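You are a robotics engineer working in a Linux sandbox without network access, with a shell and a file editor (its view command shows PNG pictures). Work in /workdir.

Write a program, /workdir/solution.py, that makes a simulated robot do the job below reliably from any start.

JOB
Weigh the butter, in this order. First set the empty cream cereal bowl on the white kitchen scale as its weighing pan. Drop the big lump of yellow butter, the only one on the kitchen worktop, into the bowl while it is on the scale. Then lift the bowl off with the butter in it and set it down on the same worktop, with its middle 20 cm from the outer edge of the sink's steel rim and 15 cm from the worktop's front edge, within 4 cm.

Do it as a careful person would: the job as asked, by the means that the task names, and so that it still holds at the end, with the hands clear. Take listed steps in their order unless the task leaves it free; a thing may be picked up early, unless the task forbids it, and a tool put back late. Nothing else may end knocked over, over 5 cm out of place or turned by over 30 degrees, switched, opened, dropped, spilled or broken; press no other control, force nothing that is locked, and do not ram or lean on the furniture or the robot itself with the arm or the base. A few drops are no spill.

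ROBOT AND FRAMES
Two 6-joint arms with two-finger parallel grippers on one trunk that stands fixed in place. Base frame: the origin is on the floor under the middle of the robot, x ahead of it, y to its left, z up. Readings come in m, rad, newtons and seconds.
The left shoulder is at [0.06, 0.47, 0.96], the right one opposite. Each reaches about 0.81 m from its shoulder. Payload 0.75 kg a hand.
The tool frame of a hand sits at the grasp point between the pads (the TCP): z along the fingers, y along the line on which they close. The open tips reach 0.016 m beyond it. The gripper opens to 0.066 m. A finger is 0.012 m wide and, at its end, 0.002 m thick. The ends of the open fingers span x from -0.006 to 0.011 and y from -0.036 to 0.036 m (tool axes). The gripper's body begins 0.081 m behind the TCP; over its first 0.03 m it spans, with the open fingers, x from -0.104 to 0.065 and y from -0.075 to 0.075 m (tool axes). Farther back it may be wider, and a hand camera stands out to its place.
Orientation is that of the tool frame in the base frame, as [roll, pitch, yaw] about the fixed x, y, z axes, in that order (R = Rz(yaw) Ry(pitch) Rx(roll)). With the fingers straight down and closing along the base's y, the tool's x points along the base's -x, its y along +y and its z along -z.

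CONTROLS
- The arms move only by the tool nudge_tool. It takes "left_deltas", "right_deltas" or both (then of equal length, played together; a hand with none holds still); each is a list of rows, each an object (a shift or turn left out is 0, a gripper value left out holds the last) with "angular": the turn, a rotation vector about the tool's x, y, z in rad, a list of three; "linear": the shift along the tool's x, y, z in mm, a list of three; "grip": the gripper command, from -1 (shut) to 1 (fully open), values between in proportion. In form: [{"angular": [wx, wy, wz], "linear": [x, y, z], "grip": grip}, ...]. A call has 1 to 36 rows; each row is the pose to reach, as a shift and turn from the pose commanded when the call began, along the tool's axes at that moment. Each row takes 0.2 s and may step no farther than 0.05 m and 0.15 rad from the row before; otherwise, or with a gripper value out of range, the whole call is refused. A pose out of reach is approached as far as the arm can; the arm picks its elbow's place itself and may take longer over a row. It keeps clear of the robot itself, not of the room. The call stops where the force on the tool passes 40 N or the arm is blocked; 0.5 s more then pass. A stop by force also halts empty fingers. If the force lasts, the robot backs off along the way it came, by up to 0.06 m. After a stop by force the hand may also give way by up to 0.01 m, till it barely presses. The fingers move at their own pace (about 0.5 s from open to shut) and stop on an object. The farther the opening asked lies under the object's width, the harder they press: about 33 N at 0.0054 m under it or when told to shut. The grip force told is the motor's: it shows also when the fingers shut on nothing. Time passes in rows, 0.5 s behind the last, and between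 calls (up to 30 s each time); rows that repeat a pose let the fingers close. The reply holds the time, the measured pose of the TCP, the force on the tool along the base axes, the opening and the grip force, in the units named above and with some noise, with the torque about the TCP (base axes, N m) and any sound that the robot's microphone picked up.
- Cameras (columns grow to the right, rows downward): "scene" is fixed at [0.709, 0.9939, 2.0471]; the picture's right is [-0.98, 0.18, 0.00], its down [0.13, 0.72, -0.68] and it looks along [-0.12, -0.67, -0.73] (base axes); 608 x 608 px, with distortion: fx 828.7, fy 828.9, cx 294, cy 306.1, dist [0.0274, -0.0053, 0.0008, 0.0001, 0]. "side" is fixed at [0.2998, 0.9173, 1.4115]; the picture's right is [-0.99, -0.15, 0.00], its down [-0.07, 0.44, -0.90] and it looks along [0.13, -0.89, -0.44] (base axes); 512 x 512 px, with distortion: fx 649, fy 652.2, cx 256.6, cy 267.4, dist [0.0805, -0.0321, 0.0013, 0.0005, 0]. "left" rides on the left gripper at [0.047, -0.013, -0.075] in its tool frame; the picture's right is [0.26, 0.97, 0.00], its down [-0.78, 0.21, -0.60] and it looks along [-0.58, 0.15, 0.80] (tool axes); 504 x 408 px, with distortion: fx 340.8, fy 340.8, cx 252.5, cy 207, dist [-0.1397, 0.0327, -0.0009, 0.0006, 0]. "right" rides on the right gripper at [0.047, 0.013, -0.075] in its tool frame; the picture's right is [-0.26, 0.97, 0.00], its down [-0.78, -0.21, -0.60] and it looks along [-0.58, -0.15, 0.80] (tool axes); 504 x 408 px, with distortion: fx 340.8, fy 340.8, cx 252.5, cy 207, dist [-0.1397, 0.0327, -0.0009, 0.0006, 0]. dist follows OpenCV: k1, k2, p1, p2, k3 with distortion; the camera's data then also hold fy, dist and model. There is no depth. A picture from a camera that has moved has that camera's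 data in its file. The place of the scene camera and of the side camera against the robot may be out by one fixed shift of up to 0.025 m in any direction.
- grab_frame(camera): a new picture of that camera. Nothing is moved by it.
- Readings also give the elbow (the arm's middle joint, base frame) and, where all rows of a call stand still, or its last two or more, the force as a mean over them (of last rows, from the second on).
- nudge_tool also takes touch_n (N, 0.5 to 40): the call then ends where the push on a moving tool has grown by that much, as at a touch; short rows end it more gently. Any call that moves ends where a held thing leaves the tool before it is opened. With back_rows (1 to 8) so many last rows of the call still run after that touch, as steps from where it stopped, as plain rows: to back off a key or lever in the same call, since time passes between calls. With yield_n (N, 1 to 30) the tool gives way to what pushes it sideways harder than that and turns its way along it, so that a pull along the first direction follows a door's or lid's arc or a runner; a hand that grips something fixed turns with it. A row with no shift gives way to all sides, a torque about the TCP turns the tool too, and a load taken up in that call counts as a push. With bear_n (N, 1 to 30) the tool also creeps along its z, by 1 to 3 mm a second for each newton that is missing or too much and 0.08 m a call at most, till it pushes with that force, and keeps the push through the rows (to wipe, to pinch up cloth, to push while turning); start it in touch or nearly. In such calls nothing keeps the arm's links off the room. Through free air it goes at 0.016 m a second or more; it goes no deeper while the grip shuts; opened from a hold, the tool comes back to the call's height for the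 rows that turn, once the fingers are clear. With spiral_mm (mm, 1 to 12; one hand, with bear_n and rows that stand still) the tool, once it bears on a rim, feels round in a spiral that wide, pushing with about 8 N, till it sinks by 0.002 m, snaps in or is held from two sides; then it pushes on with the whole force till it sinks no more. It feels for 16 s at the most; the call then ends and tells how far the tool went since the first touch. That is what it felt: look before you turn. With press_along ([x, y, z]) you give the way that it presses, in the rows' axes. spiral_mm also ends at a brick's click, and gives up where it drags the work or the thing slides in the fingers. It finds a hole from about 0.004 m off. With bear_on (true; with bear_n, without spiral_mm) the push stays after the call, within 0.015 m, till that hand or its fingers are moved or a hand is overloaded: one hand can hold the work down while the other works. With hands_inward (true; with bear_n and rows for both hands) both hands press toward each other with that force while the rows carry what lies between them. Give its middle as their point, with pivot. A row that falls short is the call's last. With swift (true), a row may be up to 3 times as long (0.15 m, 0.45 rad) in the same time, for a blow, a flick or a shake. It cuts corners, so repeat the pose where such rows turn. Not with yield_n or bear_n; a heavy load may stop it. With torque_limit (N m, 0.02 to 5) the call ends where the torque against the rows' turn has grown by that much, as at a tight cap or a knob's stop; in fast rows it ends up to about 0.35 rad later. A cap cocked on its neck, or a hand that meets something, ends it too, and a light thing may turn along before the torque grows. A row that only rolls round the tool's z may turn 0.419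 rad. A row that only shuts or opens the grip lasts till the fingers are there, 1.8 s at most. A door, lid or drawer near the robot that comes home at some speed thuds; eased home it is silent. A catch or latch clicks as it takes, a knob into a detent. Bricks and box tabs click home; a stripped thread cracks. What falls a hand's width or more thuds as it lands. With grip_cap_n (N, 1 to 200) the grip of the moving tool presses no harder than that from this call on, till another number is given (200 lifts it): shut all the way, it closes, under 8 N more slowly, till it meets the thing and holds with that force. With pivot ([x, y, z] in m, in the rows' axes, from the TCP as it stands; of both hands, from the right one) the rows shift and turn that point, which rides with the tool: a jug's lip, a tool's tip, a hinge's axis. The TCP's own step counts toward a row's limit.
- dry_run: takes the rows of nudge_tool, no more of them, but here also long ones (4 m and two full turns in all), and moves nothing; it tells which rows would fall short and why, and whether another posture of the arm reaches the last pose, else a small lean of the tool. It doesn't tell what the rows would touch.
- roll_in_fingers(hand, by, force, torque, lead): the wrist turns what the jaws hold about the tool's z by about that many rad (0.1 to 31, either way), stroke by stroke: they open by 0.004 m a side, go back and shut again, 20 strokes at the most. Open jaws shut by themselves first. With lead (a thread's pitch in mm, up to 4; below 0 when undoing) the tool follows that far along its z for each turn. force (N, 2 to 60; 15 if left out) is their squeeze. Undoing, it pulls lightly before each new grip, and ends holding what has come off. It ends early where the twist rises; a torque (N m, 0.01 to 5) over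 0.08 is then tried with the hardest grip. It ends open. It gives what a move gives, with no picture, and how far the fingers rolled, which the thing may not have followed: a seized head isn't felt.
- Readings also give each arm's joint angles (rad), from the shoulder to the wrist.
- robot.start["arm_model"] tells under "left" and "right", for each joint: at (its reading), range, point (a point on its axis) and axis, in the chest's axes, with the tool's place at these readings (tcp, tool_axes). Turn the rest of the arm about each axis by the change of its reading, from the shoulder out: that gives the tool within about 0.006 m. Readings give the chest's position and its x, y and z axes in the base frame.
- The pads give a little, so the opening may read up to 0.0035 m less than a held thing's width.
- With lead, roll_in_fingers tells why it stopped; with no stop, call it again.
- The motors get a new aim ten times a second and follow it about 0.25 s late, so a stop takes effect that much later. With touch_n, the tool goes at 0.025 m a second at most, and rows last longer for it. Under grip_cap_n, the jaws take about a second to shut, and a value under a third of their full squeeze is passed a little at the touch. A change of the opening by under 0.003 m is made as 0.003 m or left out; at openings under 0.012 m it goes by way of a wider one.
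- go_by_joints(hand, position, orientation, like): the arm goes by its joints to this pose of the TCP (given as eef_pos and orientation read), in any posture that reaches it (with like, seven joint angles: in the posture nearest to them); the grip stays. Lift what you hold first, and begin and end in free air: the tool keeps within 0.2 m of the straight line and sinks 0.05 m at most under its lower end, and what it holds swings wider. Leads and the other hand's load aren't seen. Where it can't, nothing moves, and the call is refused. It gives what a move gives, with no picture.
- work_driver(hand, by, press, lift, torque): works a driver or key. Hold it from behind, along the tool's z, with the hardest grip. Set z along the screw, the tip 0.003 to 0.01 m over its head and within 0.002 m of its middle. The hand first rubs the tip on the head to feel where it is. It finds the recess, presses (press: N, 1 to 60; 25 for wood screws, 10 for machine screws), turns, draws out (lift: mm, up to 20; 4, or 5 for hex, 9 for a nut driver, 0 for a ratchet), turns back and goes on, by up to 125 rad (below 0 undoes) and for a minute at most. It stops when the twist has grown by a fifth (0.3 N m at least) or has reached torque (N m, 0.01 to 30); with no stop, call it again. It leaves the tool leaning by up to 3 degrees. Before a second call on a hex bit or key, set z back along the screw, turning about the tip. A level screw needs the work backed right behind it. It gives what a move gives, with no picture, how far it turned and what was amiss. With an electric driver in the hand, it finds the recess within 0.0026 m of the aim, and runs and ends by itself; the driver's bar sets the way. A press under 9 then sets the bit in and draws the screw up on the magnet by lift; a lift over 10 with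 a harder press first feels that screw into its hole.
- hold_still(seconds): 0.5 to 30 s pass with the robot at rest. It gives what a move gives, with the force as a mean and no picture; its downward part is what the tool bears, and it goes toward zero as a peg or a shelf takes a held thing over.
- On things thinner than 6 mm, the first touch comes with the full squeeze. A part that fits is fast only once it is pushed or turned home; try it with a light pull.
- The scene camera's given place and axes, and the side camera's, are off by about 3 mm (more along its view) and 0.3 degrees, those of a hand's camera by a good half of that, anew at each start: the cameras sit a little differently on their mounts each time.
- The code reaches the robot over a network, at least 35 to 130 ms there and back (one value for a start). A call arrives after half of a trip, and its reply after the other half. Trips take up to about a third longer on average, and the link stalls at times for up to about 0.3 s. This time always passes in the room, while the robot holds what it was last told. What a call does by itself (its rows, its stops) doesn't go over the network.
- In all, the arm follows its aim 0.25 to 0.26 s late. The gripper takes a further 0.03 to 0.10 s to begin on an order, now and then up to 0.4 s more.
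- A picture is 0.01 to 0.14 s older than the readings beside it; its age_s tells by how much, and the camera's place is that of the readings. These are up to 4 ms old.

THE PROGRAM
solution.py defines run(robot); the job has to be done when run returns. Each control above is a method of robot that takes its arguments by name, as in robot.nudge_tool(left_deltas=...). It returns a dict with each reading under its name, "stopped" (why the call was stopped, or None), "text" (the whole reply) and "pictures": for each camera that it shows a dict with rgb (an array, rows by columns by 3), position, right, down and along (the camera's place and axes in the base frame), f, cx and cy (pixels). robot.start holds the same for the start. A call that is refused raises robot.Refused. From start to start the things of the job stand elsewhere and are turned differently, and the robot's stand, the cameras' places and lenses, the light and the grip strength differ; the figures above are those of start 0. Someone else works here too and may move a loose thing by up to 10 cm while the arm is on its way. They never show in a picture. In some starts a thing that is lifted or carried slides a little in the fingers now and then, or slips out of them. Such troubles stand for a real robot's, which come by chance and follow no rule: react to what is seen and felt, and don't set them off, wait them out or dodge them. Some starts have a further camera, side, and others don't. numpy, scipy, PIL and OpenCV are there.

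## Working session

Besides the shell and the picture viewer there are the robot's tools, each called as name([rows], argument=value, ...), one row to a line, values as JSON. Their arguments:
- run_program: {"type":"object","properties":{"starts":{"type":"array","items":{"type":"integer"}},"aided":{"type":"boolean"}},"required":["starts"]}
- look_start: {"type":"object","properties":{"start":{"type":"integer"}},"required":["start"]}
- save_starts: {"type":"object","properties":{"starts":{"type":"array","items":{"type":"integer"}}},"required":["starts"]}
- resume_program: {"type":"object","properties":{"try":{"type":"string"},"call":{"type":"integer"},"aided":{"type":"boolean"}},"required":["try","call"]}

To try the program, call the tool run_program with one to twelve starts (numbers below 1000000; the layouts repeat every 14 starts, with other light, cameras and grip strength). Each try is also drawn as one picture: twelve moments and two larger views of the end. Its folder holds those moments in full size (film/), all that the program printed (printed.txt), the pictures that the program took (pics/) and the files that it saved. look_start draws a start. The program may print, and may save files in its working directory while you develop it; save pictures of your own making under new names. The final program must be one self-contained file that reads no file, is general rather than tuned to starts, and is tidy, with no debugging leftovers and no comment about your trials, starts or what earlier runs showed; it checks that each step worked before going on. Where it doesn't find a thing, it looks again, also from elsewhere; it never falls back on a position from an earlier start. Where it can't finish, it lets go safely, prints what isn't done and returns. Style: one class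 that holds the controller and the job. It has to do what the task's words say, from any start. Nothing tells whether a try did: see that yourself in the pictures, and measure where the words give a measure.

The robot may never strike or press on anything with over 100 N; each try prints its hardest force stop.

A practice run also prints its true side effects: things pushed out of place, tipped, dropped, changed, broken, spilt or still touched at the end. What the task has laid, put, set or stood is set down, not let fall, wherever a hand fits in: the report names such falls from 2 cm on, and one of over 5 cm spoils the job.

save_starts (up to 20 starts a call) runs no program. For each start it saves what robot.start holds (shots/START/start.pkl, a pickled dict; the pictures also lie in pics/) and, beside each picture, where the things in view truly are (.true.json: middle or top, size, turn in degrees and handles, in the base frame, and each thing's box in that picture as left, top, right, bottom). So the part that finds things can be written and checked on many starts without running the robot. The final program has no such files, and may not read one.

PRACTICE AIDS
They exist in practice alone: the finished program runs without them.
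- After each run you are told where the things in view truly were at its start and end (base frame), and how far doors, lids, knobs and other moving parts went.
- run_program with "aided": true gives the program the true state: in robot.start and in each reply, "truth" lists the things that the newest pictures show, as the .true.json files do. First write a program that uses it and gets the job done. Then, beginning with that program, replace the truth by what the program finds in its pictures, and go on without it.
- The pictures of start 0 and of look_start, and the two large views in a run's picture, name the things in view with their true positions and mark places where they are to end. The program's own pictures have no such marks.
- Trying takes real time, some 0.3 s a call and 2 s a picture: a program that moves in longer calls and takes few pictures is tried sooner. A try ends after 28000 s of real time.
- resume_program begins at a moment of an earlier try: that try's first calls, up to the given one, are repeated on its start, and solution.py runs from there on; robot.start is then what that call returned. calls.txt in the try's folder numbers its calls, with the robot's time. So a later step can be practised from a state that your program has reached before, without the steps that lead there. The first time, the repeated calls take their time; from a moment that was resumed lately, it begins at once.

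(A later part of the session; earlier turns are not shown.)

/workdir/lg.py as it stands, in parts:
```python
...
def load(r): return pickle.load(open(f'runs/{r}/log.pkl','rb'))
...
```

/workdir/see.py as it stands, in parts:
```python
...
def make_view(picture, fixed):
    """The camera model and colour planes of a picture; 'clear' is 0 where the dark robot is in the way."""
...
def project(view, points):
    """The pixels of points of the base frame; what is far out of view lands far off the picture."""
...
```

run_program(starts=[1,3,4,6,7,8,9,12,13], aided=true)

```text
start 1: the program ran to its end; ended at 178 s after 164 calls; force stops 0; side effects: none; picture: runs/010_start1/film.png
truly, at the start (base frame, m): cereal bowl middle [0.585, 0.192, 0.944], turned 26.0 degrees; kitchen scale pan top [0.518, -0.02, 0.928], turned -90.0 degrees; butter piece middle [0.327, -0.227, 0.939], turned 11.0 degrees; right kitchen unit worktop top [0.588, -0.247, 0.91], turned -90.0 degrees; tea towel middle [0.45, -0.382, 0.913], its own corners [[0.617, -0.496, 0.911], [0.615, -0.491, 0.913], [0.608, -0.492, 0.914], [0.604, -0.492, 0.916]], 26% lying open; cake tin middle [0.5, -0.68, 0.947], turned 90.0 degrees
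truly, at the end (base frame, m): cereal bowl middle [0.433, 0.182, 0.944], turned 20.0 degrees; kitchen scale pan top [0.518, -0.02, 0.928], turned -90.0 degrees; butter piece middle [0.435, 0.184, 0.947], turned -37.0 degrees; right kitchen unit worktop top [0.588, -0.247, 0.91], turned -90.0 degrees; tea towel middle [0.45, -0.382, 0.913], its own corners [[0.617, -0.496, 0.911], [0.615, -0.491, 0.913], [0.608, -0.492, 0.914], [0.604, -0.492, 0.916]], 26% lying open; cake tin middle [0.5, -0.68, 0.947], turned 90.0 degrees; sieve middle [0.72, -0.38, 0.956], turned 90.0 degrees; tap spout middle [0.75, 0.65, 1.182], turned to 0.0 degrees (shut 0.0, open 60.0); kitchen scale tare button middle [0.414, -0.075, 0.929], slid to -0.0 (shut 0.0, open 0.002)
truly, parts that move: kitchen scale tare button slides from 0 (shut) to 2 (open) mm: -0 at the start, -0 to -0 on the way, -0 at the end; tap spout turns from 0 (shut) to 60 (open) degrees: 0 at the start, 0 to 0 on the way, 0 at the end; oven temperature dial turns from 0 (shut) to 260 (open) degrees: 0 at the start, 0 to 0 on the way, 0 at the end; oven mode dial turns from 0 (shut) to 270 (open) degrees: 0 at the start, 0 to 0 on the way, 0 at the end
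Done: the bowl with the butter stands 0.5 cm from its place.

start 3: the program ran to its end; ended at 175 s after 173 calls; force stops 2, the hardest at 40 N; side effects: none; picture: runs/010_start3/film.png
truly, at the start (base frame, m): cereal bowl middle [0.703, 0.324, 0.944], turned -107.0 degrees; kitchen scale pan top [0.518, 0.08, 0.928], turned -90.0 degrees; butter piece middle [0.445, -0.071, 0.939], turned -74.0 degrees; right kitchen unit worktop top [0.588, -0.147, 0.91], turned -90.0 degrees; cake tin middle [0.5, -0.58, 0.947], turned 90.0 degrees; tea towel middle [0.45, -0.282, 0.913], its own corners [[0.617, -0.396, 0.911], [0.615, -0.391, 0.913], [0.608, -0.392, 0.914], [0.604, -0.392, 0.916]], 26% lying open; oven mode dial middle [0.265, 0.255, 0.806], turned to 0.0 degrees (shut 0.0, open 270.0); kitchen scale tare button middle [0.414, 0.025, 0.929], slid to -0.0 (shut 0.0, open 0.002); kitchen scale middle [0.5, 0.08, 0.919], turned -90.0 degrees
truly, at the end (base frame, m): cereal bowl middle [0.433, 0.285, 0.944], turned -104.0 degrees; kitchen scale pan top [0.518, 0.08, 0.928], turned -90.0 degrees; butter piece middle [0.448, 0.284, 0.947], turned -6.0 degrees; right kitchen unit worktop top [0.588, -0.147, 0.91], turned -90.0 degrees; tea towel middle [0.45, -0.282, 0.913], its own corners [[0.617, -0.396, 0.911], [0.615, -0.391, 0.913], [0.608, -0.392, 0.914], [0.604, -0.392, 0.916]], 26% lying open; cake tin middle [0.5, -0.58, 0.947], turned 90.0 degrees; sieve middle [0.72, -0.28, 0.956], turned 90.0 degrees; kitchen scale tare button middle [0.414, 0.025, 0.929], slid to -0.0 (shut 0.0, open 0.002); oven mode dial middle [0.265, 0.255, 0.806], turned to 0.0 degrees (shut 0.0, open 270.0)
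truly, parts that move: oven mode dial turns from 0 (shut) to 270 (open) degrees: 0 at the start, 0 to 0 on the way, 0 at the end; kitchen scale tare button slides from 0 (shut) to 2 (open) mm: -0 at the start, -0 to -0 on the way, -0 at the end; oven temperature dial turns from 0 (shut) to 260 (open) degrees: 0 at the start, 0 to 0 on the way, 0 at the end
Done: the bowl with the butter stands 1.1 cm from its place.

start 4: the program ran to its end; ended at 159 s after 159 calls; force stops 0; side effects: none; picture: runs/010_start4/film.png
truly, at the start (base frame, m): cereal bowl middle [0.539, 0.278, 0.944], turned 26.0 degrees; kitchen scale pan top [0.518, 0.03, 0.928], turned -90.0 degrees; butter piece middle [0.339, -0.127, 0.939], turned 145.0 degrees; right kitchen unit worktop top [0.588, -0.197, 0.91], turned -90.0 degrees; tea towel middle [0.45, -0.332, 0.913], its own corners [[0.617, -0.446, 0.911], [0.615, -0.441, 0.913], [0.608, -0.442, 0.914], [0.604, -0.442, 0.916]], 26% lying open; cake tin middle [0.5, -0.63, 0.947], turned 90.0 degrees; kitchen scale tare button middle [0.414, -0.025, 0.929], slid to -0.0 (shut 0.0, open 0.002); oven mode dial middle [0.265, 0.205, 0.806], turned to 0.0 degrees (shut 0.0, open 270.0); kitchen scale middle [0.5, 0.03, 0.919], turned -90.0 degrees
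truly, at the end (base frame, m): cereal bowl middle [0.432, 0.23, 0.944], turned 22.0 degrees; kitchen scale pan top [0.518, 0.03, 0.928], turned -90.0 degrees; butter piece middle [0.44, 0.235, 0.947], turned 155.0 degrees; right kitchen unit worktop top [0.588, -0.197, 0.91], turned -90.0 degrees; tea towel middle [0.45, -0.332, 0.913], its own corners [[0.617, -0.446, 0.911], [0.615, -0.441, 0.913], [0.608, -0.442, 0.914], [0.604, -0.442, 0.916]], 26% lying open; cake tin middle [0.5, -0.63, 0.947], turned 90.0 degrees; sieve middle [0.72, -0.33, 0.956], turned 90.0 degrees; tap spout middle [0.75, 0.7, 1.182], turned to 0.0 degrees (shut 0.0, open 60.0); kitchen scale tare button middle [0.414, -0.025, 0.929], slid to -0.0 (shut 0.0, open 0.002)
truly, parts that move: kitchen scale tare button slides from 0 (shut) to 2 (open) mm: -0 at the start, -0 to -0 on the way, -0 at the end; oven mode dial turns from 0 (shut) to 270 (open) degrees: 0 at the start, 0 to 0 on the way, 0 at the end; tap spout turns from 0 (shut) to 60 (open) degrees: 0 at the start, 0 to 0 on the way, 0 at the end; oven temperature dial turns from 0 (shut) to 260 (open) degrees: 0 at the start, 0 to 0 on the way, 0 at the end; oven door turns from 0 (shut) to 88 (open) degrees: -0 at the start, -0 to -0 on the way, -0 at the end
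Done: the bowl with the butter stands 0.4 cm from its place.

start 6: the program ran to its end; ended at 157 s after 155 calls; force stops 0; side effects: none; picture: runs/010_start6/film.png
truly, at the start (base frame, m): cereal bowl middle [0.537, 0.16, 0.944], turned 95.0 degrees; kitchen scale pan top [0.568, -0.02, 0.928], turned -90.0 degrees; butter piece middle [0.376, -0.153, 0.939], turned 55.0 degrees; right kitchen unit worktop top [0.638, -0.247, 0.91], turned -90.0 degrees; kitchen scale tare button middle [0.464, -0.075, 0.929], slid to -0.0 (shut 0.0, open 0.002); oven mode dial middle [0.315, 0.155, 0.806], turned to 0.0 degrees (shut 0.0, open 270.0); kitchen scale middle [0.55, -0.02, 0.919], turned -90.0 degrees; oven temperature dial middle [0.315, -0.185, 0.806], turned to 0.0 degrees (shut 0.0, open 260.0)
truly, at the end (base frame, m): cereal bowl middle [0.481, 0.179, 0.944], turned 91.0 degrees; kitchen scale pan top [0.568, -0.02, 0.928], turned -90.0 degrees; butter piece middle [0.485, 0.184, 0.947], turned -41.0 degrees; right kitchen unit worktop top [0.638, -0.247, 0.91], turned -90.0 degrees; tea towel middle [0.5, -0.382, 0.913], its own corners [[0.667, -0.496, 0.911], [0.665, -0.491, 0.913], [0.658, -0.492, 0.914], [0.654, -0.492, 0.916]], 26% lying open; cake tin middle [0.55, -0.68, 0.947], turned 90.0 degrees; sieve middle [0.77, -0.38, 0.956], turned 90.0 degrees; tap spout middle [0.8, 0.65, 1.182], turned to 0.0 degrees (shut 0.0, open 60.0); kitchen scale tare button middle [0.464, -0.075, 0.929], slid to -0.0 (shut 0.0, open 0.002); oven mode dial middle [0.315, 0.155, 0.806], turned to 0.0 degrees (shut 0.0, open 270.0)
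truly, parts that move: kitchen scale tare button slides from 0 (shut) to 2 (open) mm: -0 at the start, -0 to -0 on the way, -0 at the end; oven mode dial turns from 0 (shut) to 270 (open) degrees: 0 at the start, 0 to 0 on the way, 0 at the end; oven temperature dial turns from 0 (shut) to 260 (open) degrees: 0 at the start, 0 to 0 on the way, 0 at the end; tap spout turns from 0 (shut) to 60 (open) degrees: 0 at the start, 0 to 0 on the way, 0 at the end; oven door turns from 0 (shut) to 88 (open) degrees: -0 at the start, -0 to -0 on the way, -0 at the end
Done: the bowl with the butter stands 0.5 cm from its place.

start 7: the program ran to its end; ended at 164 s after 162 calls; force stops 0; side effects: none; picture: runs/010_start7/film.png
truly, at the start (base frame, m): cereal bowl middle [0.538, 0.226, 0.944], turned -178.0 degrees; kitchen scale pan top [0.518, -0.07, 0.928], turned -90.0 degrees; butter piece middle [0.293, -0.222, 0.939], turned 179.0 degrees; right kitchen unit worktop top [0.588, -0.297, 0.91], turned -90.0 degrees; tea towel middle [0.45, -0.432, 0.913], its own corners [[0.617, -0.546, 0.911], [0.615, -0.541, 0.913], [0.608, -0.542, 0.914], [0.604, -0.542, 0.916]], 26% lying open; cake tin middle [0.5, -0.73, 0.947], turned 90.0 degrees; oven temperature dial middle [0.265, -0.235, 0.806], turned to 0.0 degrees (shut 0.0, open 260.0); kitchen scale tare button middle [0.414, -0.125, 0.929], slid to -0.0 (shut 0.0, open 0.002)
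truly, at the end (base frame, m): cereal bowl middle [0.435, 0.132, 0.944], turned 177.0 degrees; kitchen scale pan top [0.518, -0.07, 0.928], turned -90.0 degrees; butter piece middle [0.444, 0.137, 0.947], turned 167.0 degrees; right kitchen unit worktop top [0.588, -0.297, 0.91], turned -90.0 degrees; tea towel middle [0.45, -0.432, 0.913], its own corners [[0.617, -0.546, 0.911], [0.615, -0.541, 0.913], [0.608, -0.542, 0.914], [0.604, -0.542, 0.916]], 26% lying open; cake tin middle [0.5, -0.73, 0.947], turned 90.0 degrees; sieve middle [0.72, -0.43, 0.956], turned 90.0 degrees; kitchen scale tare button middle [0.414, -0.125, 0.929], slid to -0.0 (shut 0.0, open 0.002); tap spout middle [0.75, 0.6, 1.182], turned to 0.0 degrees (shut 0.0, open 60.0)
truly, parts that move: oven temperature dial turns from 0 (shut) to 260 (open) degrees: 0 at the start, 0 to 0 on the way, 0 at the end; kitchen scale tare button slides from 0 (shut) to 2 (open) mm: -0 at the start, -0 to -0 on the way, -0 at the end; tap spout turns from 0 (shut) to 60 (open) degrees: 0 at the start, 0 to 0 on the way, 0 at the end; oven mode dial turns from 0 (shut) to 270 (open) degrees: 0 at the start, 0 to 0 on the way, 0 at the end; oven door turns from 0 (shut) to 88 (open) degrees: -0 at the start, -0 to -0 on the way, -0 at the end
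Done: the bowl with the butter stands 0.7 cm from its place.

start 8: the program ran to its end; ended at 159 s after 160 calls; force stops 0; side effects: none; picture: runs/010_start8/film.png
truly, at the start (base frame, m): cereal bowl middle [0.567, 0.136, 0.944], turned 85.0 degrees; kitchen scale pan top [0.518, -0.07, 0.928], turned -90.0 degrees; butter piece middle [0.361, -0.231, 0.939], turned 105.0 degrees; right kitchen unit worktop top [0.588, -0.297, 0.91], turned -90.0 degrees; tea towel middle [0.45, -0.432, 0.913], its own corners [[0.617, -0.546, 0.911], [0.615, -0.541, 0.913], [0.608, -0.542, 0.914], [0.604, -0.542, 0.916]], 26% lying open; cake tin middle [0.5, -0.73, 0.947], turned 90.0 degrees; oven temperature dial middle [0.265, -0.235, 0.806], turned to 0.0 degrees (shut 0.0, open 260.0); kitchen scale tare button middle [0.414, -0.125, 0.929], slid to -0.0 (shut 0.0, open 0.002)
truly, at the end (base frame, m): cereal bowl middle [0.43, 0.127, 0.944], turned 71.0 degrees; kitchen scale pan top [0.518, -0.07, 0.928], turned -90.0 degrees; butter piece middle [0.435, 0.13, 0.947], turned 142.0 degrees; right kitchen unit worktop top [0.588, -0.297, 0.91], turned -90.0 degrees; tea towel middle [0.45, -0.432, 0.913], its own corners [[0.617, -0.546, 0.911], [0.615, -0.541, 0.913], [0.608, -0.542, 0.914], [0.604, -0.542, 0.916]], 26% lying open; cake tin middle [0.5, -0.73, 0.947], turned 90.0 degrees; sieve middle [0.72, -0.43, 0.956], turned 90.0 degrees; kitchen scale tare button middle [0.414, -0.125, 0.929], slid to -0.0 (shut 0.0, open 0.002); tap spout middle [0.75, 0.6, 1.182], turned to 0.0 degrees (shut 0.0, open 60.0)
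truly, parts that move: oven temperature dial turns from 0 (shut) to 260 (open) degrees: 0 at the start, 0 to 0 on the way, 0 at the end; kitchen scale tare button slides from 0 (shut) to 2 (open) mm: -0 at the start, -0 to -0 on the way, -0 at the end; oven mode dial turns from 0 (shut) to 270 (open) degrees: 0 at the start, 0 to 0 on the way, 0 at the end; tap spout turns from 0 (shut) to 60 (open) degrees: 0 at the start, 0 to 0 on the way, 0 at the end; oven door turns from 0 (shut) to 88 (open) degrees: -0 at the start, -0 to -0 on the way, -0 at the end
Done: the bowl with the butter stands 0.4 cm from its place.

start 9: the program ran to its end; ended at 168 s after 167 calls; force stops 1, the hardest at 40 N; side effects: none; picture: runs/010_start9/film.png
truly, at the start (base frame, m): cereal bowl middle [0.706, 0.324, 0.944], turned -89.0 degrees; kitchen scale pan top [0.568, 0.03, 0.928], turned -90.0 degrees; butter piece middle [0.42, -0.182, 0.939], turned -3.0 degrees; right kitchen unit worktop top [0.638, -0.197, 0.91], turned -90.0 degrees; tea towel middle [0.5, -0.332, 0.913], its own corners [[0.667, -0.446, 0.911], [0.665, -0.441, 0.913], [0.658, -0.442, 0.914], [0.654, -0.442, 0.916]], 26% lying open; cake tin middle [0.55, -0.63, 0.947], turned 90.0 degrees
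truly, at the end (base frame, m): cereal bowl middle [0.486, 0.228, 0.944], turned -97.0 degrees; kitchen scale pan top [0.568, 0.03, 0.928], turned -90.0 degrees; butter piece middle [0.483, 0.225, 0.935], turned -96.0 degrees; right kitchen unit worktop top [0.638, -0.197, 0.91], turned -90.0 degrees; tea towel middle [0.5, -0.332, 0.913], its own corners [[0.667, -0.446, 0.911], [0.665, -0.441, 0.913], [0.658, -0.442, 0.914], [0.654, -0.442, 0.916]], 26% lying open; cake tin middle [0.55, -0.63, 0.947], turned 90.0 degrees; sieve middle [0.77, -0.33, 0.956], turned 90.0 degrees; tap spout middle [0.8, 0.7, 1.182], turned to 0.0 degrees (shut 0.0, open 60.0); kitchen scale tare button middle [0.464, -0.025, 0.929], slid to -0.0 (shut 0.0, open 0.002); oven mode dial middle [0.315, 0.205, 0.806], turned to 0.0 degrees (shut 0.0, open 270.0)
truly, parts that move: kitchen scale tare button slides from 0 (shut) to 2 (open) mm: -0 at the start, -0 to -0 on the way, -0 at the end; oven mode dial turns from 0 (shut) to 270 (open) degrees: 0 at the start, 0 to 0 on the way, 0 at the end; tap lever turns from 0 (shut) to 40 (open) degrees: -0 at the start, -0 to -0 on the way, -0 at the end; tap spout turns from 0 (shut) to 60 (open) degrees: 0 at the start, 0 to 0 on the way, 0 at the end; oven temperature dial turns from 0 (shut) to 260 (open) degrees: 0 at the start, 0 to 0 on the way, 0 at the end
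Done: the bowl with the butter stands 0.9 cm from its place.

start 12: the program ran to its end; ended at 183 s after 177 calls; force stops 0; side effects: none; picture: runs/010_start12/film.png
truly, at the start (base frame, m): cereal bowl middle [0.54, 0.223, 0.944], turned 177.0 degrees; kitchen scale pan top [0.518, -0.02, 0.928], turned -90.0 degrees; butter piece middle [0.374, -0.208, 0.939], turned -71.0 degrees; right kitchen unit worktop top [0.588, -0.247, 0.91], turned -90.0 degrees; tea towel middle [0.45, -0.382, 0.913], its own corners [[0.617, -0.496, 0.911], [0.615, -0.491, 0.913], [0.608, -0.492, 0.914], [0.604, -0.492, 0.916]], 26% lying open; cake tin middle [0.5, -0.68, 0.947], turned 90.0 degrees; oven mode dial middle [0.265, 0.155, 0.806], turned to 0.0 degrees (shut 0.0, open 270.0); kitchen scale tare button middle [0.414, -0.075, 0.929], slid to -0.0 (shut 0.0, open 0.002); kitchen scale middle [0.5, -0.02, 0.919], turned -90.0 degrees
truly, at the end (base frame, m): cereal bowl middle [0.435, 0.189, 0.944], turned -178.0 degrees; kitchen scale pan top [0.518, -0.02, 0.928], turned -90.0 degrees; butter piece middle [0.428, 0.201, 0.947], turned -58.0 degrees; right kitchen unit worktop top [0.588, -0.247, 0.91], turned -90.0 degrees; tea towel middle [0.45, -0.382, 0.913], its own corners [[0.617, -0.496, 0.911], [0.615, -0.491, 0.913], [0.608, -0.492, 0.914], [0.604, -0.492, 0.916]], 26% lying open; cake tin middle [0.5, -0.68, 0.947], turned 90.0 degrees; sieve middle [0.72, -0.38, 0.956], turned 90.0 degrees; tap spout middle [0.75, 0.65, 1.182], turned to 0.0 degrees (shut 0.0, open 60.0); kitchen scale tare button middle [0.414, -0.075, 0.929], slid to -0.0 (shut 0.0, open 0.002); oven mode dial middle [0.265, 0.155, 0.806],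 turned to 0.0 degrees (shut 0.0, open 270.0)
truly, parts that move: oven mode dial turns from 0 (shut) to 270 (open) degrees: 0 at the start, 0 to 0 on the way, 0 at the end; kitchen scale tare button slides from 0 (shut) to 2 (open) mm: -0 at the start, -0 to -0 on the way, -0 at the end; oven temperature dial turns from 0 (shut) to 260 (open) degrees: 0 at the start, 0 to 0 on the way, 0 at the end; tap spout turns from 0 (shut) to 60 (open) degrees: 0 at the start, 0 to 0 on the way, 0 at the end
Trouble in setting the bowl on the scale: the bowl was lost from the hand's view.
Done: the bowl with the butter stands 1.5 cm from its place.

start 13: the program ran to its end; ended at 202 s after 192 calls; force stops 0; side effects: none; picture: runs/010_start13/film.png
truly, at the start (base frame, m): cereal bowl middle [0.508, 0.228, 0.944], turned -146.0 degrees; kitchen scale pan top [0.518, -0.02, 0.928], turned -90.0 degrees; butter piece middle [0.334, -0.174, 0.939], turned -11.0 degrees; right kitchen unit worktop top [0.588, -0.247, 0.91], turned -90.0 degrees; tea towel middle [0.45, -0.382, 0.913], its own corners [[0.617, -0.496, 0.911], [0.615, -0.491, 0.913], [0.608, -0.492, 0.914], [0.604, -0.492, 0.916]], 26% lying open; oven mode dial middle [0.265, 0.155, 0.806], turned to 0.0 degrees (shut 0.0, open 270.0); cake tin middle [0.5, -0.68, 0.947], turned 90.0 degrees; kitchen scale tare button middle [0.414, -0.075, 0.929], slid to -0.0 (shut 0.0, open 0.002); kitchen scale middle [0.5, -0.02, 0.919], turned -90.0 degrees
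truly, at the end (base frame, m): cereal bowl middle [0.431, 0.189, 0.944], turned -142.0 degrees; kitchen scale pan top [0.518, -0.02, 0.928], turned -90.0 degrees; butter piece middle [0.421, 0.198, 0.947], turned -44.0 degrees; right kitchen unit worktop top [0.588, -0.247, 0.91], turned -90.0 degrees; tea towel middle [0.45, -0.382, 0.913], its own corners [[0.617, -0.496, 0.911], [0.615, -0.491, 0.913], [0.608, -0.492, 0.914], [0.604, -0.492, 0.916]], 26% lying open; cake tin middle [0.5, -0.68, 0.947], turned 90.0 degrees; sieve middle [0.72, -0.38, 0.956], turned 90.0 degrees; kitchen scale tare button middle [0.414, -0.075, 0.929], slid to -0.0 (shut 0.0, open 0.002)
truly, parts that move: oven mode dial turns from 0 (shut) to 270 (open) degrees: 0 at the start, 0 to 0 on the way, 0 at the end; kitchen scale tare button slides from 0 (shut) to 2 (open) mm: -0 at the start, -0 to -0 on the way, -0 at the end; oven temperature dial turns from 0 (shut) to 260 (open) degrees: 0 at the start, 0 to 0 on the way, 0 at the end; oven door turns from 0 (shut) to 88 (open) degrees: -0 at the start, -0 to -0 on the way, -0 at the end
Trouble in setting the bowl down by the sink: the bowl slipped out of the fingers.
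Done: the bowl with the butter stands 1.1 cm from its place.
```

```bash
cd /workdir && python3 sm.py 010; echo; python3 lg.py 010_start13 140 215 nudge_tool,survey | cut -c1-230 | head -40; echo; python3 lg.py 010_start12 32 70 | cut -c1-170 | grep -v "find_scale\|find_butter"
```

```text
010_start1 L1 Fmax36 stops[] | z5,25,42,44,41,41,36,36,36,32,35,40 t3 | z23,37,34,42,43,44,46,47,46,47 t3 | pan [0,0] [0,0] end [3,2]
010_start3 L3 Fmax39 stops[(133, 'F'), (134, 'F')] | z7,19,36,43,41,41,41,44,41,45,43,45,43 t6 | z20,35,44,49,48,44,9,6,7,6,6 t22 | pan [4,7] [4,7] end [3,5]
010_start4 L4 Fmax36 stops[] | z2,28,44,49,44,43,41,41,42,42,41 t5 | z23,36,41,46,46,46,49,47,47,46,47 t3 | pan [9,1] [9,1] end [2,0]
010_start6 L6 Fmax36 stops[] | z0,24,40,41,41,38,39,36,34 t4 | z22,40,33,43,45,45,48,46,48 t6 | pan [-16,3] [-16,3] end [1,-1]
010_start7 L7 Fmax35 stops[] | z0,28,43,45,40,39,42,39,38,36,34,35,36 t7 | z23,37,37,43,42,42,45,46,44 t7 | pan [-8,8] [-8,8] end [5,2]
010_start8 L8 Fmax32 stops[] | z8,23,43,45,42,42,41,44,40,42 t9 | z29,35,41,48,46,47,48,49,48,52,50 t10 | pan [-2,-1] [-2,-1] end [0,-3]
010_start9 L9 Fmax38 stops[(129, 'F')] | z5,24,35,38,46,39,39,40,39,41,39,41,42,39 t3 | z25,44,46,47,46,45,45,44,44,47 t4 | pan [5,4] [5,4] end [6,-2]
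010_start12 L12 Fmax33 stops[] | z0,22,38,40,39,38,37,37,36,35,34 t9 | z18,37,38,41,39,42,42,40,45,41 t6 | pan [22,243] [-8,2] [-8,2] end [5,9]
010_start13 L13 Fmax33 stops[] | z1,22,38,40,38,36,35,36,36,37,34 t10 | z18,18 t30 | z19,35,33,40,41,42,44,45,47,44 t6 | pan [-6,0] [-6,0] [-1,-17] end [1,9]

146 SURVEY {'scale': '[504,-18,910]', 'bowl': '[516,-15,931]', 'butter': '[310,288,910]', 'goal': '[428,182,910]'} True | true ('[518,-20,928]', '[512,-20,928]', '[519,-17,936]')
147 move_bowl.open_to l r1 p[399,392,1181] e[1,0,-3] lean2 F17 q3 1.13 op44.0 | bowl[512,-20,928] t0 but[519,-17,936] t0
148 approach.move l r11 p[432,76,1087] e[-1,4,1] lean26 F20 q3 1.07 op44.0
151 approach.move l r3 p[441,70,1042] e[-1,0,7] lean27 F8 q3 1.21 op44.0
152 approach.move l r2 p[442,72,1033] e[0,0,5] lean26 F6 q3 1.22 op44.0
155 approach.move l r2 p[450,64,1005] e[0,2,3] lean25 F14 q3 1.22 op44.0
158 approach.move l r2 p[455,58,993] e[1,3,8] lean26 F19 q3 1.21 op44.0
159 approach.move l r2 p[461,50,977] e[2,3,7] lean25 F22 q3 1.18 op44.0
160 approach.move l r2 p[463,44,957] e[0,3,2] lean24 F17 q3 1.18 op44.0
161 approach.move l r2 p[465,41,964] e[0,1,2] lean25 F22 q3 1.15 op44.3
162 move_bowl.take l r3 p[465,41,964] e[1,1,2] lean25 F8 q3 1.15 op6.2 | bowl[516,-24,942] t35 but[498,6,931] t76
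163 move_bowl.move l r2 p[466,40,970] e[1,0,-2] lean25 F12 q3 1.13 op5.3 | bowl[518,-27,940] t30 but[499,5,933] t71
164 move_bowl.move l r3 p[464,42,982] e[1,0,-15] lean25 F6 q3 1.10 op3.7 | bowl[515,-26,937] t19 but[497,6,936] t61
165 let_go.open_to l r3 p[463,41,983] e[0,-1,-14] lean25 F7 q3 1.10 op50.2 | bowl[517,-38,928] t0 but[510,-29,936] t0
166 back_off.move l r2 p[462,42,992] e[-1,0,-18] lean24 F12 q3 1.07 op49.9
167 back_off.move l r2 p[464,40,1009] e[0,-1,-17] lean25 F5 q3 1.01 op49.9
168 back_off.move l r2 p[458,47,1027] e[1,-2,-22] lean24 F9 q3 1.00 op49.9
169 back_off.move l r2 p[450,56,1058] e[3,-3,-19] lean25 F8 q3 0.99 op49.9
170 go_to_lookout.move l r12 p[404,393,1168] e[3,-2,-10] lean1 F10 q3 1.15 op49.9
171 go_to_lookout.open_to l r1 p[404,394,1169] e[3,-1,-10] lean1 F7 q3 1.15 op66.0 | bowl[517,-37,928] t0 but[510,-28,936] t0
189 SURVEY {'scale': '[504,-18,910]', 'bowl': '[522,-35,928]', 'butter': '[309,294,910]', 'goal': '[428,182,910]'} True | true ('[518,-20,928]', '[517,-37,928]', '[510,-28,936]')
190 move_bowl.open_to l r1 p[403,394,1171] e[3,-1,-8] lean1 F6 q3 1.15 op44.0 | bowl[517,-37,928] t0 but[510,-28,936] t0
191 approach.move l r12 p[434,60,1084] e[-3,2,1] lean29 F22 q3 1.07 op44.0
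194 approach.move l r3 p[448,55,1042] e[-2,-1,7] lean27 F8 q3 1.11 op44.0
197 approach.move l r3 p[458,45,1005] e[0,0,4] lean26 F7 q3 1.11 op44.0
200 approach.move l r2 p[462,40,988] e[0,2,3] lean25 F17 q3 1.11 op44.0
201 approach.move l r2 p[467,31,975] e[0,1,1] lean26 F8 q3 1.07 op44.0
202 approach.move l r2 p[472,25,959] e[0,2,2] lean26 F10 q3 1.07 op44.0
203 approach.move l r2 p[471,25,959] e[1,1,-2] lean26 F7 q3 1.07 op44.0
204 approach.move l r2 p[471,24,960] e[0,1,-5] lean26 F21 q3 1.06 op44.0
205 move_bowl.take l r3 p[471,23,962] e[1,-1,-3] lean26 F4 q3 1.06 op8.7 | bowl[516,-30,931] t6 but[506,-17,937] t6
206 move_bowl.move l r2 p[469,25,964] e[-2,2,-13] lean25 F26 q3 1.05 op8.7 | bowl[514,-27,931] t4 but[505,-14,937] t4
207 move_bowl.move l r3 p[471,23,981] e[-2,1,-17] lean26 F23 q3 0.99 op8.7 | bowl[516,-29,948] t5 but[507,-17,955] t5
208 move_bowl.move l r4 p[459,47,978] e[0,-2,-31] lean25 F26 q3 1.17 op8.7 | bowl[506,-4,945] t4 but[496,8,952] t4
209 move_bowl.move l r4 p[445,75,985] e[-1,-2,-28] lean26 F26 q3 1.35 op8.7 | bowl[493,25,953] t5 but[483,37,960] t5
210 move_bowl.move l r4 p[433,102,986] e[-1,-3,-24] lean26 F22 q3 1.49 op8.7 | bowl[481,53,954] t5 but[471,65,960] t5
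211 move_bowl.move l r3 p[420,130,986] e[0,-1,-21] lean26 F21 q3 1.63 op8.7 | bowl[470,83,955] t5 but[459,94,961] t5
212 move_bowl.move l r3 p[406,154,989] e[-1,-2,-19] lean26 F20 q3 1.74 op8.7 | bowl[457,108,957] t5 but[446,120,964] t5
213 move_bowl.move l r3 p[394,182,990] e[-1,-1,-16] lean27 F19 q3 1.85 op8.7 | bowl[446,137,958] t6 but[435,148,964] t6
214 move_bowl.move l r3 p[381,209,992] e[-1,-1,-13] lean27 F18 q3 1.95 op8.7 | bowl[434,165,960] t5 but[423,176,966] t5

32 SURVEY {'scale': '[507,-23,910]', 'bowl': '[548,220,910]', 'butter': '[381,-208,910]', 'goal': '[433,175,910]'} False | true ('[518,-20,928]', '[540,223,910]', '[374,-
33 move_bowl.open_to l r1 p[396,401,1168] e[-1,0,1] lean1 F16 q3 1.20 op44.1 | bowl[540,223,910] t0 but[374,-208,910] t0
34 approach.move l r7 p[441,274,1064] e[1,-1,-6] lean26 F16 q3 1.70 op44.1
36    find_bowl eye[421,336,1127] d[-2,17,-5] s0.73 sh0.66
37 approach.move l r3 p[445,284,1027] e[-2,-1,6] lean27 F7 q3 1.81 op44.1
39    find_bowl eye[424,347,1090] d[-5,14,-7] s0.63 sh0.75
40 approach.move l r3 p[457,278,991] e[0,1,4] lean26 F5 q3 1.85 op44.1
42    find_bowl eye[436,340,1054] None
43 let_go.open_to l r1 p[456,277,990] e[-1,0,3] lean26 F7 q3 1.85 op58.1 | bowl[540,223,910] t0 but[374,-208,910] t0
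44 back_off.move l r2 p[454,277,995] e[-2,0,-14] lean25 F9 q3 1.83 op58.1
45 back_off.move l r2 p[456,277,1014] e[-1,1,-15] lean26 F9 q3 1.79 op58.1
46 back_off.move l r2 p[448,281,1035] e[0,1,-14] lean26 F9 q3 1.77 op58.1
47 back_off.move l r2 p[440,285,1057] e[1,0,-13] lean26 F9 q3 1.74 op58.1
48 go_to_lookout.move l r7 p[409,386,1164] e[-2,1,-1] lean1 F19 q3 1.15 op58.1
49 go_to_lookout.open_to l r1 p[409,386,1165] e[-2,1,0] lean1 F20 q3 1.14 op66.1 | bowl[540,223,910] t0 but[374,-208,910] t0
54    find_bowl eye[628,1017,1909] d[8,-3,0] s0.70 sh1.00
55    find_bowl eye[394,422,1246] d[6,-4,9] s0.82 sh0.82
56    find_bowl eye[387,-458,1245] d[7,-12,2] s0.72 sh0.64
57    find_bowl eye[112,764,1453] d[9,-8,0] s0.73 sh1.00
66 SURVEY {'scale': '[507,-23,910]', 'bowl': '[548,220,910]', 'butter': '[381,-208,910]', 'goal': '[433,175,910]'} False | true ('[518,-20,928]', '[540,223,910]', '[374,-
67 move_bowl.open_to l r1 p[410,386,1165] e[-1,1,0] lean1 F8 q3 1.14 op44.1 | bowl[540,223,910] t0 but[374,-208,910] t0
68 approach.move l r7 p[442,275,1062] e[2,1,-8] lean26 F15 q3 1.70 op44.1
```

```bash
cd /workdir && cat > pv.py <<'E'
import sys,lg,numpy as np,cv2
r=sys.argv[1]; L=lg.load(r)['log']; ims=[]
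for n in map(int,sys.argv[2:]):
    e=L[n]; cam=e['kw']['camera']; im=e['pic'][cam]['rgb'][...,::-1].copy()
    im=cv2.resize(im,(int(im.shape[1]*408/im.shape[0]),408)); cv2.putText(im,f"{n} {cam}",(5,18),0,.6,(255,255,255),2); 
    ims.append(np.pad(im,((0,0),(0,504-im.shape[1]),(0,0))))
while len(ims)%3 and len(ims)>3: ims.append(0*ims[0])
cv2.imwrite('v/pv.png',np.vstack([np.hstack(ims[i:i+3]) for i in range(0,len(ims),3)]))
E
python3 lg.py 010_start13 146 163 find_bowl; python3 lg.py 010_start13 190 205 find_bowl;  python3 pv.py 010_start13 149 153 156 192 195 198; python3 lg.py 010_start3 160 190 nudge_tool | cut -c1-150; ls runs/010_start13/pics | head -70 | tr '\n' ' '
```

```text
150    find_bowl eye[435,141,1151] d[0,20,-9] s0.67 sh0.72
154    find_bowl eye[445,138,1096] d[-2,17,-9] s0.63 sh0.75
157    find_bowl eye[453,128,1068] d[-1,15,-9] s0.66 sh0.62
193    find_bowl eye[435,127,1144] d[0,20,-9] s0.71 sh0.68
196    find_bowl eye[451,121,1104] d[-1,16,-10] s0.68 sh0.73
199    find_bowl eye[462,110,1068] d[0,13,-10] s0.60 sh0.65
160 approach.move l r3 p[444,148,1054] e[0,-1,6] lean27 F6 q3 1.44 op43.9
163 approach.move l r2 p[450,143,1023] e[-1,0,5] lean26 F8 q3 1.48 op43.9
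166 approach.move l r2 p[455,138,1008] e[-2,0,4] lean26 F5 q3 1.48 op43.9
167 approach.move l r2 p[460,134,994] e[-2,1,4] lean26 F4 q3 1.48 op43.9
168 approach.move l r2 p[466,129,979] e[-2,1,4] lean26 F10 q3 1.48 op43.9
169 move_bowl.take l r3 p[466,128,978] e[-2,0,2] lean26 F4 q3 1.48 op9.9 | bowl[528,93,930] t4 but[531,100,938] t4
170 move_bowl.move l r3 p[464,129,981] e[-3,0,-24] lean25 F12 q3 1.46 op9.9 | bowl[526,94,932] t3 but[529,101,940] t3
171 move_bowl.move l r3 p[467,128,996] e[-2,1,-31] lean25 F14 q3 1.42 op9.9 | bowl[528,93,947] t3 but[532,100,954] t3
172 move_bowl.move l r2 p[468,128,1003] e[0,0,-30] lean26 F17 q3 1.41 op9.9 | bowl[529,93,956] t4 but[532,99,963] t4
173 move_bowl.move l r3 p[455,147,1008] e[0,-3,-24] lean27 F24 q3 1.52 op9.9 | bowl[517,114,961] t4 but[521,121,969] t4
174 move_bowl.move l r3 p[442,174,1008] e[2,-1,-19] lean26 F22 q3 1.64 op9.9 | bowl[505,143,960] t4 but[508,149,967] t4
175 move_bowl.move l r3 p[428,195,1004] e[1,-2,-18] lean26 F21 q3 1.75 op9.9 | bowl[492,165,956] t4 but[495,172,963] t4
176 move_bowl.move l r3 p[413,220,1008] e[0,-1,-12] lean27 F17 q3 1.85 op19.4 | bowl[467,197,929] t21 but[482,193,931] t22
177 move_bowl.move l r3 p[401,241,1006] e[0,-1,-15] lean26 F19 q3 1.93 op17.5 | bowl[455,220,926] t22 but[469,216,928] t22
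178 move_bowl.move l r3 p[390,265,1006] e[1,-1,-13] lean27 F19 q3 2.01 op17.5 | bowl[444,244,927] t21 but[459,242,929] t21
179 move_bowl.move l r3 p[376,287,1006] e[1,-1,-10] lean27 F18 q3 2.09 op17.5 | bowl[431,267,926] t21 but[446,265,929] t21
180 move_bowl.move l r3 p[362,310,1006] e[1,-2,-8] lean27 F17 q3 2.16 op17.5 | bowl[418,291,926] t21 but[433,289,929] t21
181 let_go.lower l r2 p[360,311,1001] e[0,0,-7] lean27 F13 q3 2.18 op17.5
182 let_go.lower l r2 p[362,310,998] e[0,0,-1] lean28 F4 q3 2.19 op17.5
183 let_go.lower l r2 p[361,310,996] e[-1,1,3] lean28 F7 q3 2.20 op17.2
184 let_go.lower l r2 p[361,310,989] e[-2,2,2] lean27 F4 q3 2.20 op15.9
185 let_go.lower l r2 p[361,310,984] e[-2,2,3] lean27 F5 q3 2.21 op14.7
186 let_go.lower l r2 p[361,310,978] e[-3,2,2] lean27 F5 q3 2.23 op13.7
187 let_go.lower l r2 p[362,309,971] e[-2,1,2] lean27 F5 q3 2.24 op12.5
188 let_go.lower l r2 p[362,309,964] e[-2,1,1] lean27 F5 q3 2.26 op10.1
189 let_go.lower l r2 p[362,309,960] e[-1,0,3] lean27 F6 q3 2.27 op10.1
000_left.json 000_left.png 000_right.json 000_right.png 000_scene.json 000_scene.png 000_side.json 000_side.png 004_left.json 004_left.png 005_right.json 005_right.png 006_scene.json 006_scene.png 007_left.json 007_left.png 008_right.json 008_right.png 009_side.json 009_side.png 012_scene.json 012_scene.png 014_left.json 014_left.png 016_left.json 016_left.png 019_left.json 019_left.png 026_scene.json 026_scene.png 028_scene.json 028_scene.png 030_scene.json 030_scene.png 032_scene.json 032_scene.png 034_scene.json 034_scene.png 036_scene.json 036_scene.png 038_scene.json 038_scene.png 040_scene.json 040_scene.png 042_scene.json 042_scene.png 044_scene.json 044_scene.png 046_scene.json 046_scene.png 048_scene.json 048_scene.png 057_scene.json 057_scene.png 066_scene.json 066_scene.png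 067_left.json 067_left.png 068_right.json 068_right.png 069_side.json 069_side.png 072_right.json 072_right.png 074_right.json 074_right.png 076_right.json 076_right.png 078_right.json 078_right.png 
```

View /workdir/v/pv.png

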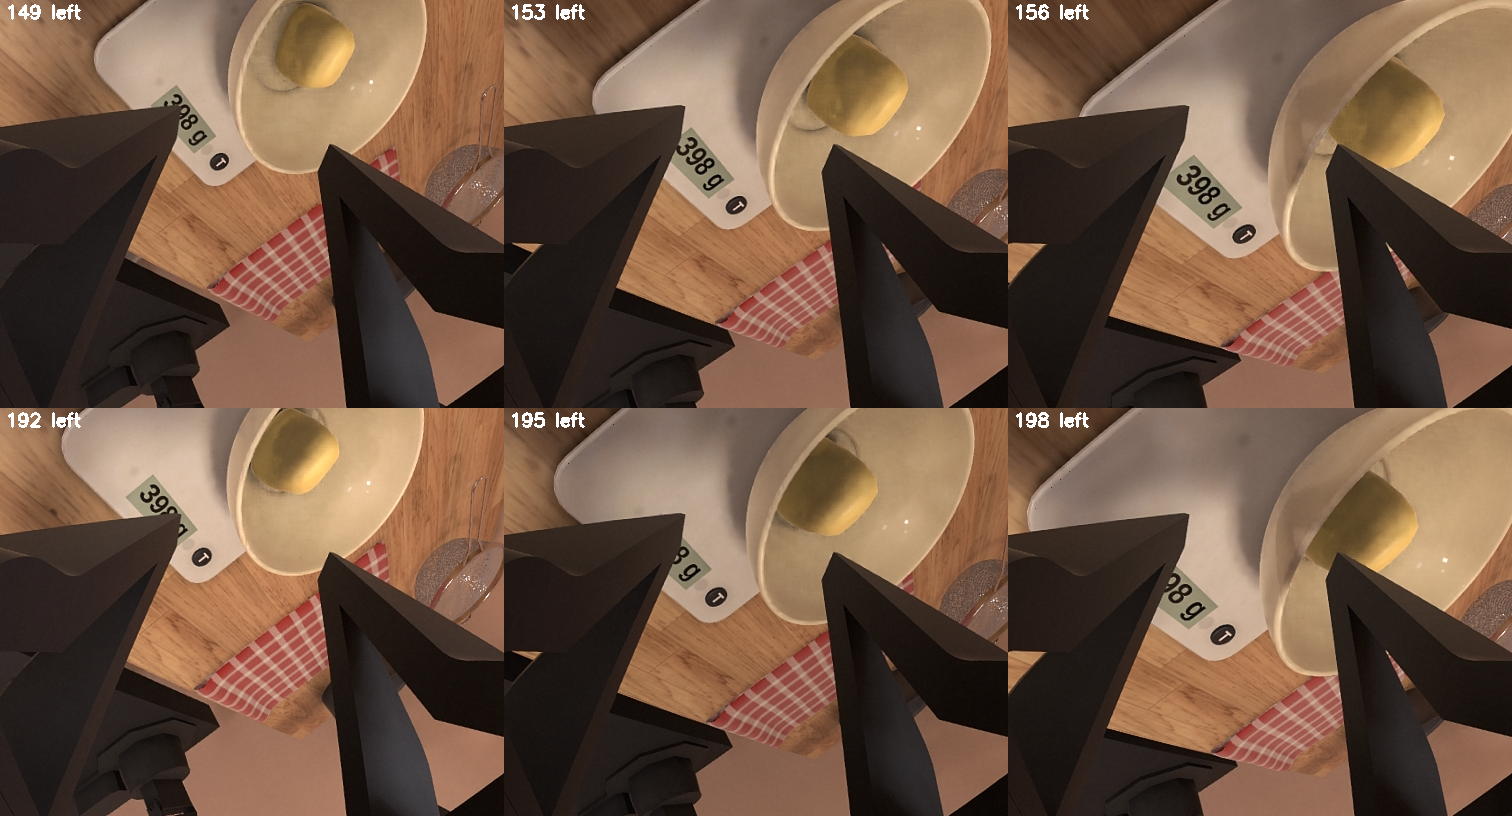

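```bash
cd /workdir && grep -n "" runs/010_start13/calls.txt | sed -n '128,150p' | cut -c1-110; python3 - <<'E'
import lg
L=lg.load('010_start13')['log']
for n in range(158,166):
    e=L[n]; R=e['reply']; print(n,R['time'],R['left_eef_pos'],R['left_wrist_force'],R['left_opening'],R['left_grasp_force'],R['stopped'],[l for l in R['text'].split('\n') if 'sound' in l or 'heard' in l or 'microph' in l])
print(L[162]['truth']['cereal bowl'])
E
```

```text
128:128 145.0 s nudge_tool
129:129 145.1 s grab_frame
130:130 145.2 s grab_frame
131:131 145.3 s grab_frame
132:132 145.5 s grab_frame
133:133 151.1 s nudge_tool
134:134 151.2 s grab_frame
135:135 154.2 s nudge_tool
136:136 154.3 s grab_frame
137:137 155.8 s nudge_tool
138:138 156.0 s grab_frame
139:139 157.5 s nudge_tool
140:140 157.6 s grab_frame
141:141 159.0 s nudge_tool
142:142 160.1 s nudge_tool
143:143 161.1 s nudge_tool
144:144 162.2 s nudge_tool
145:145 163.2 s nudge_tool
146:146 164.6 s nudge_tool
147:147 164.7 s grab_frame
148:148 165.8 s nudge_tool
149:149 165.9 s grab_frame
150:150 167.2 s nudge_tool
158 127.8 [0.4554, 0.0575, 0.9929] [-11.8, 14.7, 0.4] 0.044 0.1 None []
159 129.0 [0.461, 0.0497, 0.9768] [-14.5, 16.4, -0.9] 0.044 0.0 None []
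160 130.0 [0.4628, 0.0439, 0.9574] [-11.4, 12.7, -1.3] 0.044 0.5 None []
161 131.1 [0.465, 0.0413, 0.9637] [-13.7, 16.2, -4.7] 0.0443 1.1 None []
162 132.5 [0.4651, 0.041, 0.9641] [-4.1, 6.3, 3.0] 0.0062 27.9 None []
163 133.7 [0.466, 0.0397, 0.9704] [-8.0, 8.1, -4.0] 0.0053 28.1 None []
164 135.0 [0.4645, 0.0419, 0.9825] [3.5, -3.5, -3.9] 0.0037 27.5 None []
165 136.6 [0.4634, 0.041, 0.9831] [3.2, -4.2, -4.5] 0.0502 0.8 None []
{'name': 'cereal bowl', 'centre': [0.516, -0.024, 0.976], 'size': [0.15, 0.148, 0.068], 'yaw': -155.0, 'tilt': 35, 'foot_top_z': [0.902, 1.049]}
```

```bash
cd /workdir && python3 - <<'E'
import lg,cv2,numpy as np,full,glob,json
d='runs/010_start13/'
calls=[l.split() for l in open(d+'calls.txt') if l[0].isdigit()]
L=lg.load('010_start13')['log']
sel=[c for c in calls if 'grab_frame' in c[-1] and 120<float(c[1])<137]
print(sel)
ims=[]
for c in sel:
    f=glob.glob(d+f'pics/{int(c[0]):03d}_scene.png')
    if f:
        im=cv2.imread(f[0]); j=json.load(open(f[0][:-3]+'json')); j['rgb']=im[...,::-1]
        v=full.make_view(j,True); u=full.project(v,np.array([[.5,0,.97]]))[0].astype(int)
        ims.append(cv2.resize(im[u[1]-80:u[1]+80,u[0]-80:u[0]+80],None,fx=2.8,fy=2.8,interpolation=cv2.INTER_CUBIC))
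cv2.imwrite('v/pv.png',np.hstack(ims[:4]))
E
```

```text
[['105', '122.2', 's', 'grab_frame'], ['108', '125.0', 's', 'grab_frame'], ['110', '126.5', 's', 'grab_frame'], ['116', '132.6', 's', 'grab_frame'], ['118', '133.8', 's', 'grab_frame'], ['120', '135.1', 's', 'grab_frame'], ['122', '136.7', 's', 'grab_frame']]
```

View /workdir/v/pv.png

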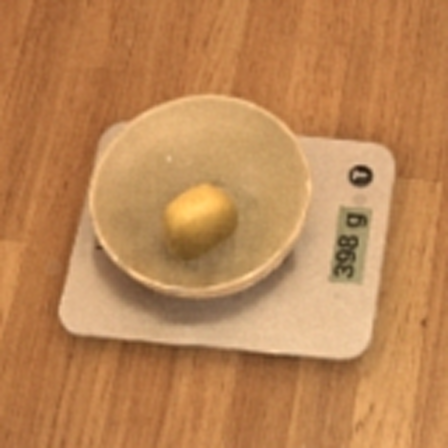

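```bash
cd /workdir && python3 - <<'E'
import lg,cv2,numpy as np,full,glob,json,os
d='runs/010_start13/'
fs=[f for f in sorted(glob.glob(d+'pics/*_scene.png')) if 100<int(os.path.basename(f)[:3])<126]
print(fs)
ims=[]
for f in fs[-5:-1]:
        im=cv2.imread(f); j=json.load(open(f[:-3]+'json')); j['rgb']=im[...,::-1]
        v=full.make_view(j,True); u=full.project(v,np.array([[.5,0,.97]]))[0].astype(int)
        ims.append(cv2.resize(im[u[1]-80:u[1]+80,u[0]-80:u[0]+80],None,fx=2.8,fy=2.8,interpolation=cv2.INTER_CUBIC))
cv2.imwrite('v/pv.png',np.hstack(ims[:4]))
E
```

```text
['runs/010_start13/pics/103_scene.png', 'runs/010_start13/pics/111_scene.png', 'runs/010_start13/pics/116_scene.png']
```

View /workdir/v/pv.png

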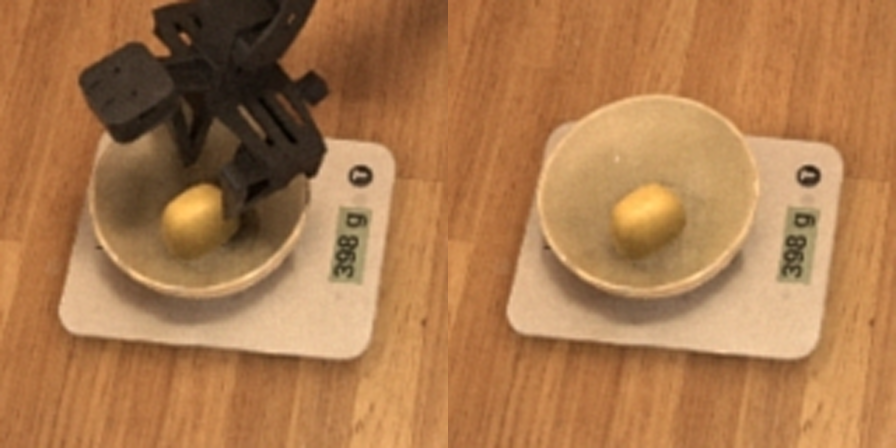

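```bash
cd /workdir && ls runs/010_start13/pics/*.png | tail -32 | xargs -n1 basename | tr '\n' ' '; sed -n '108,124p' runs/010_start13/calls.txt | tr '\n' ';'; python3 - <<'E'
import lg,cv2,numpy as np,full,glob,json,os
d='runs/010_start13/'
fs=[f for f in sorted(glob.glob(d+'pics/*_scene.png')) if 126<int(os.path.basename(f)[:3])<142]
print(fs)
ims=[]
for f in fs[:4]:
        im=cv2.imread(f); j=json.load(open(f[:-3]+'json')); j['rgb']=im[...,::-1]
        v=full.make_view(j,True); u=full.project(v,np.array([[.5,0,.97]]))[0].astype(int)
        ims.append(cv2.resize(im[u[1]-80:u[1]+80,u[0]-80:u[0]+80],None,fx=2.8,fy=2.8,interpolation=cv2.INTER_CUBIC))
cv2.imwrite('v/pv.png',np.hstack(ims[:4]))
E
```

```text
116_scene.png 118_left.png 121_left.png 124_left.png 130_scene.png 132_scene.png 134_scene.png 136_scene.png 144_scene.png 145_left.png 146_right.png 147_side.png 149_scene.png 151_left.png 153_left.png 155_left.png 163_scene.png 165_scene.png 167_scene.png 169_scene.png 171_scene.png 173_scene.png 175_scene.png 177_scene.png 179_scene.png 181_scene.png 183_scene.png 197_scene.png 206_scene.png 207_left.png 208_right.png 209_side.png 108 125.0 s grab_frame;109 126.3 s nudge_tool;110 126.5 s grab_frame;111 127.8 s nudge_tool;112 129.0 s nudge_tool;113 130.0 s nudge_tool;114 131.1 s nudge_tool;115 132.5 s nudge_tool;116 132.6 s grab_frame;117 133.7 s nudge_tool;118 133.8 s grab_frame;119 135.0 s nudge_tool;120 135.1 s grab_frame;121 136.6 s nudge_tool;122 136.7 s grab_frame;123 137.7 s nudge_tool;124 138.7 s nudge_tool;['runs/010_start13/pics/130_scene.png', 'runs/010_start13/pics/132_scene.png', 'runs/010_start13/pics/134_scene.png', 'runs/010_start13/pics/136_scene.png']
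```

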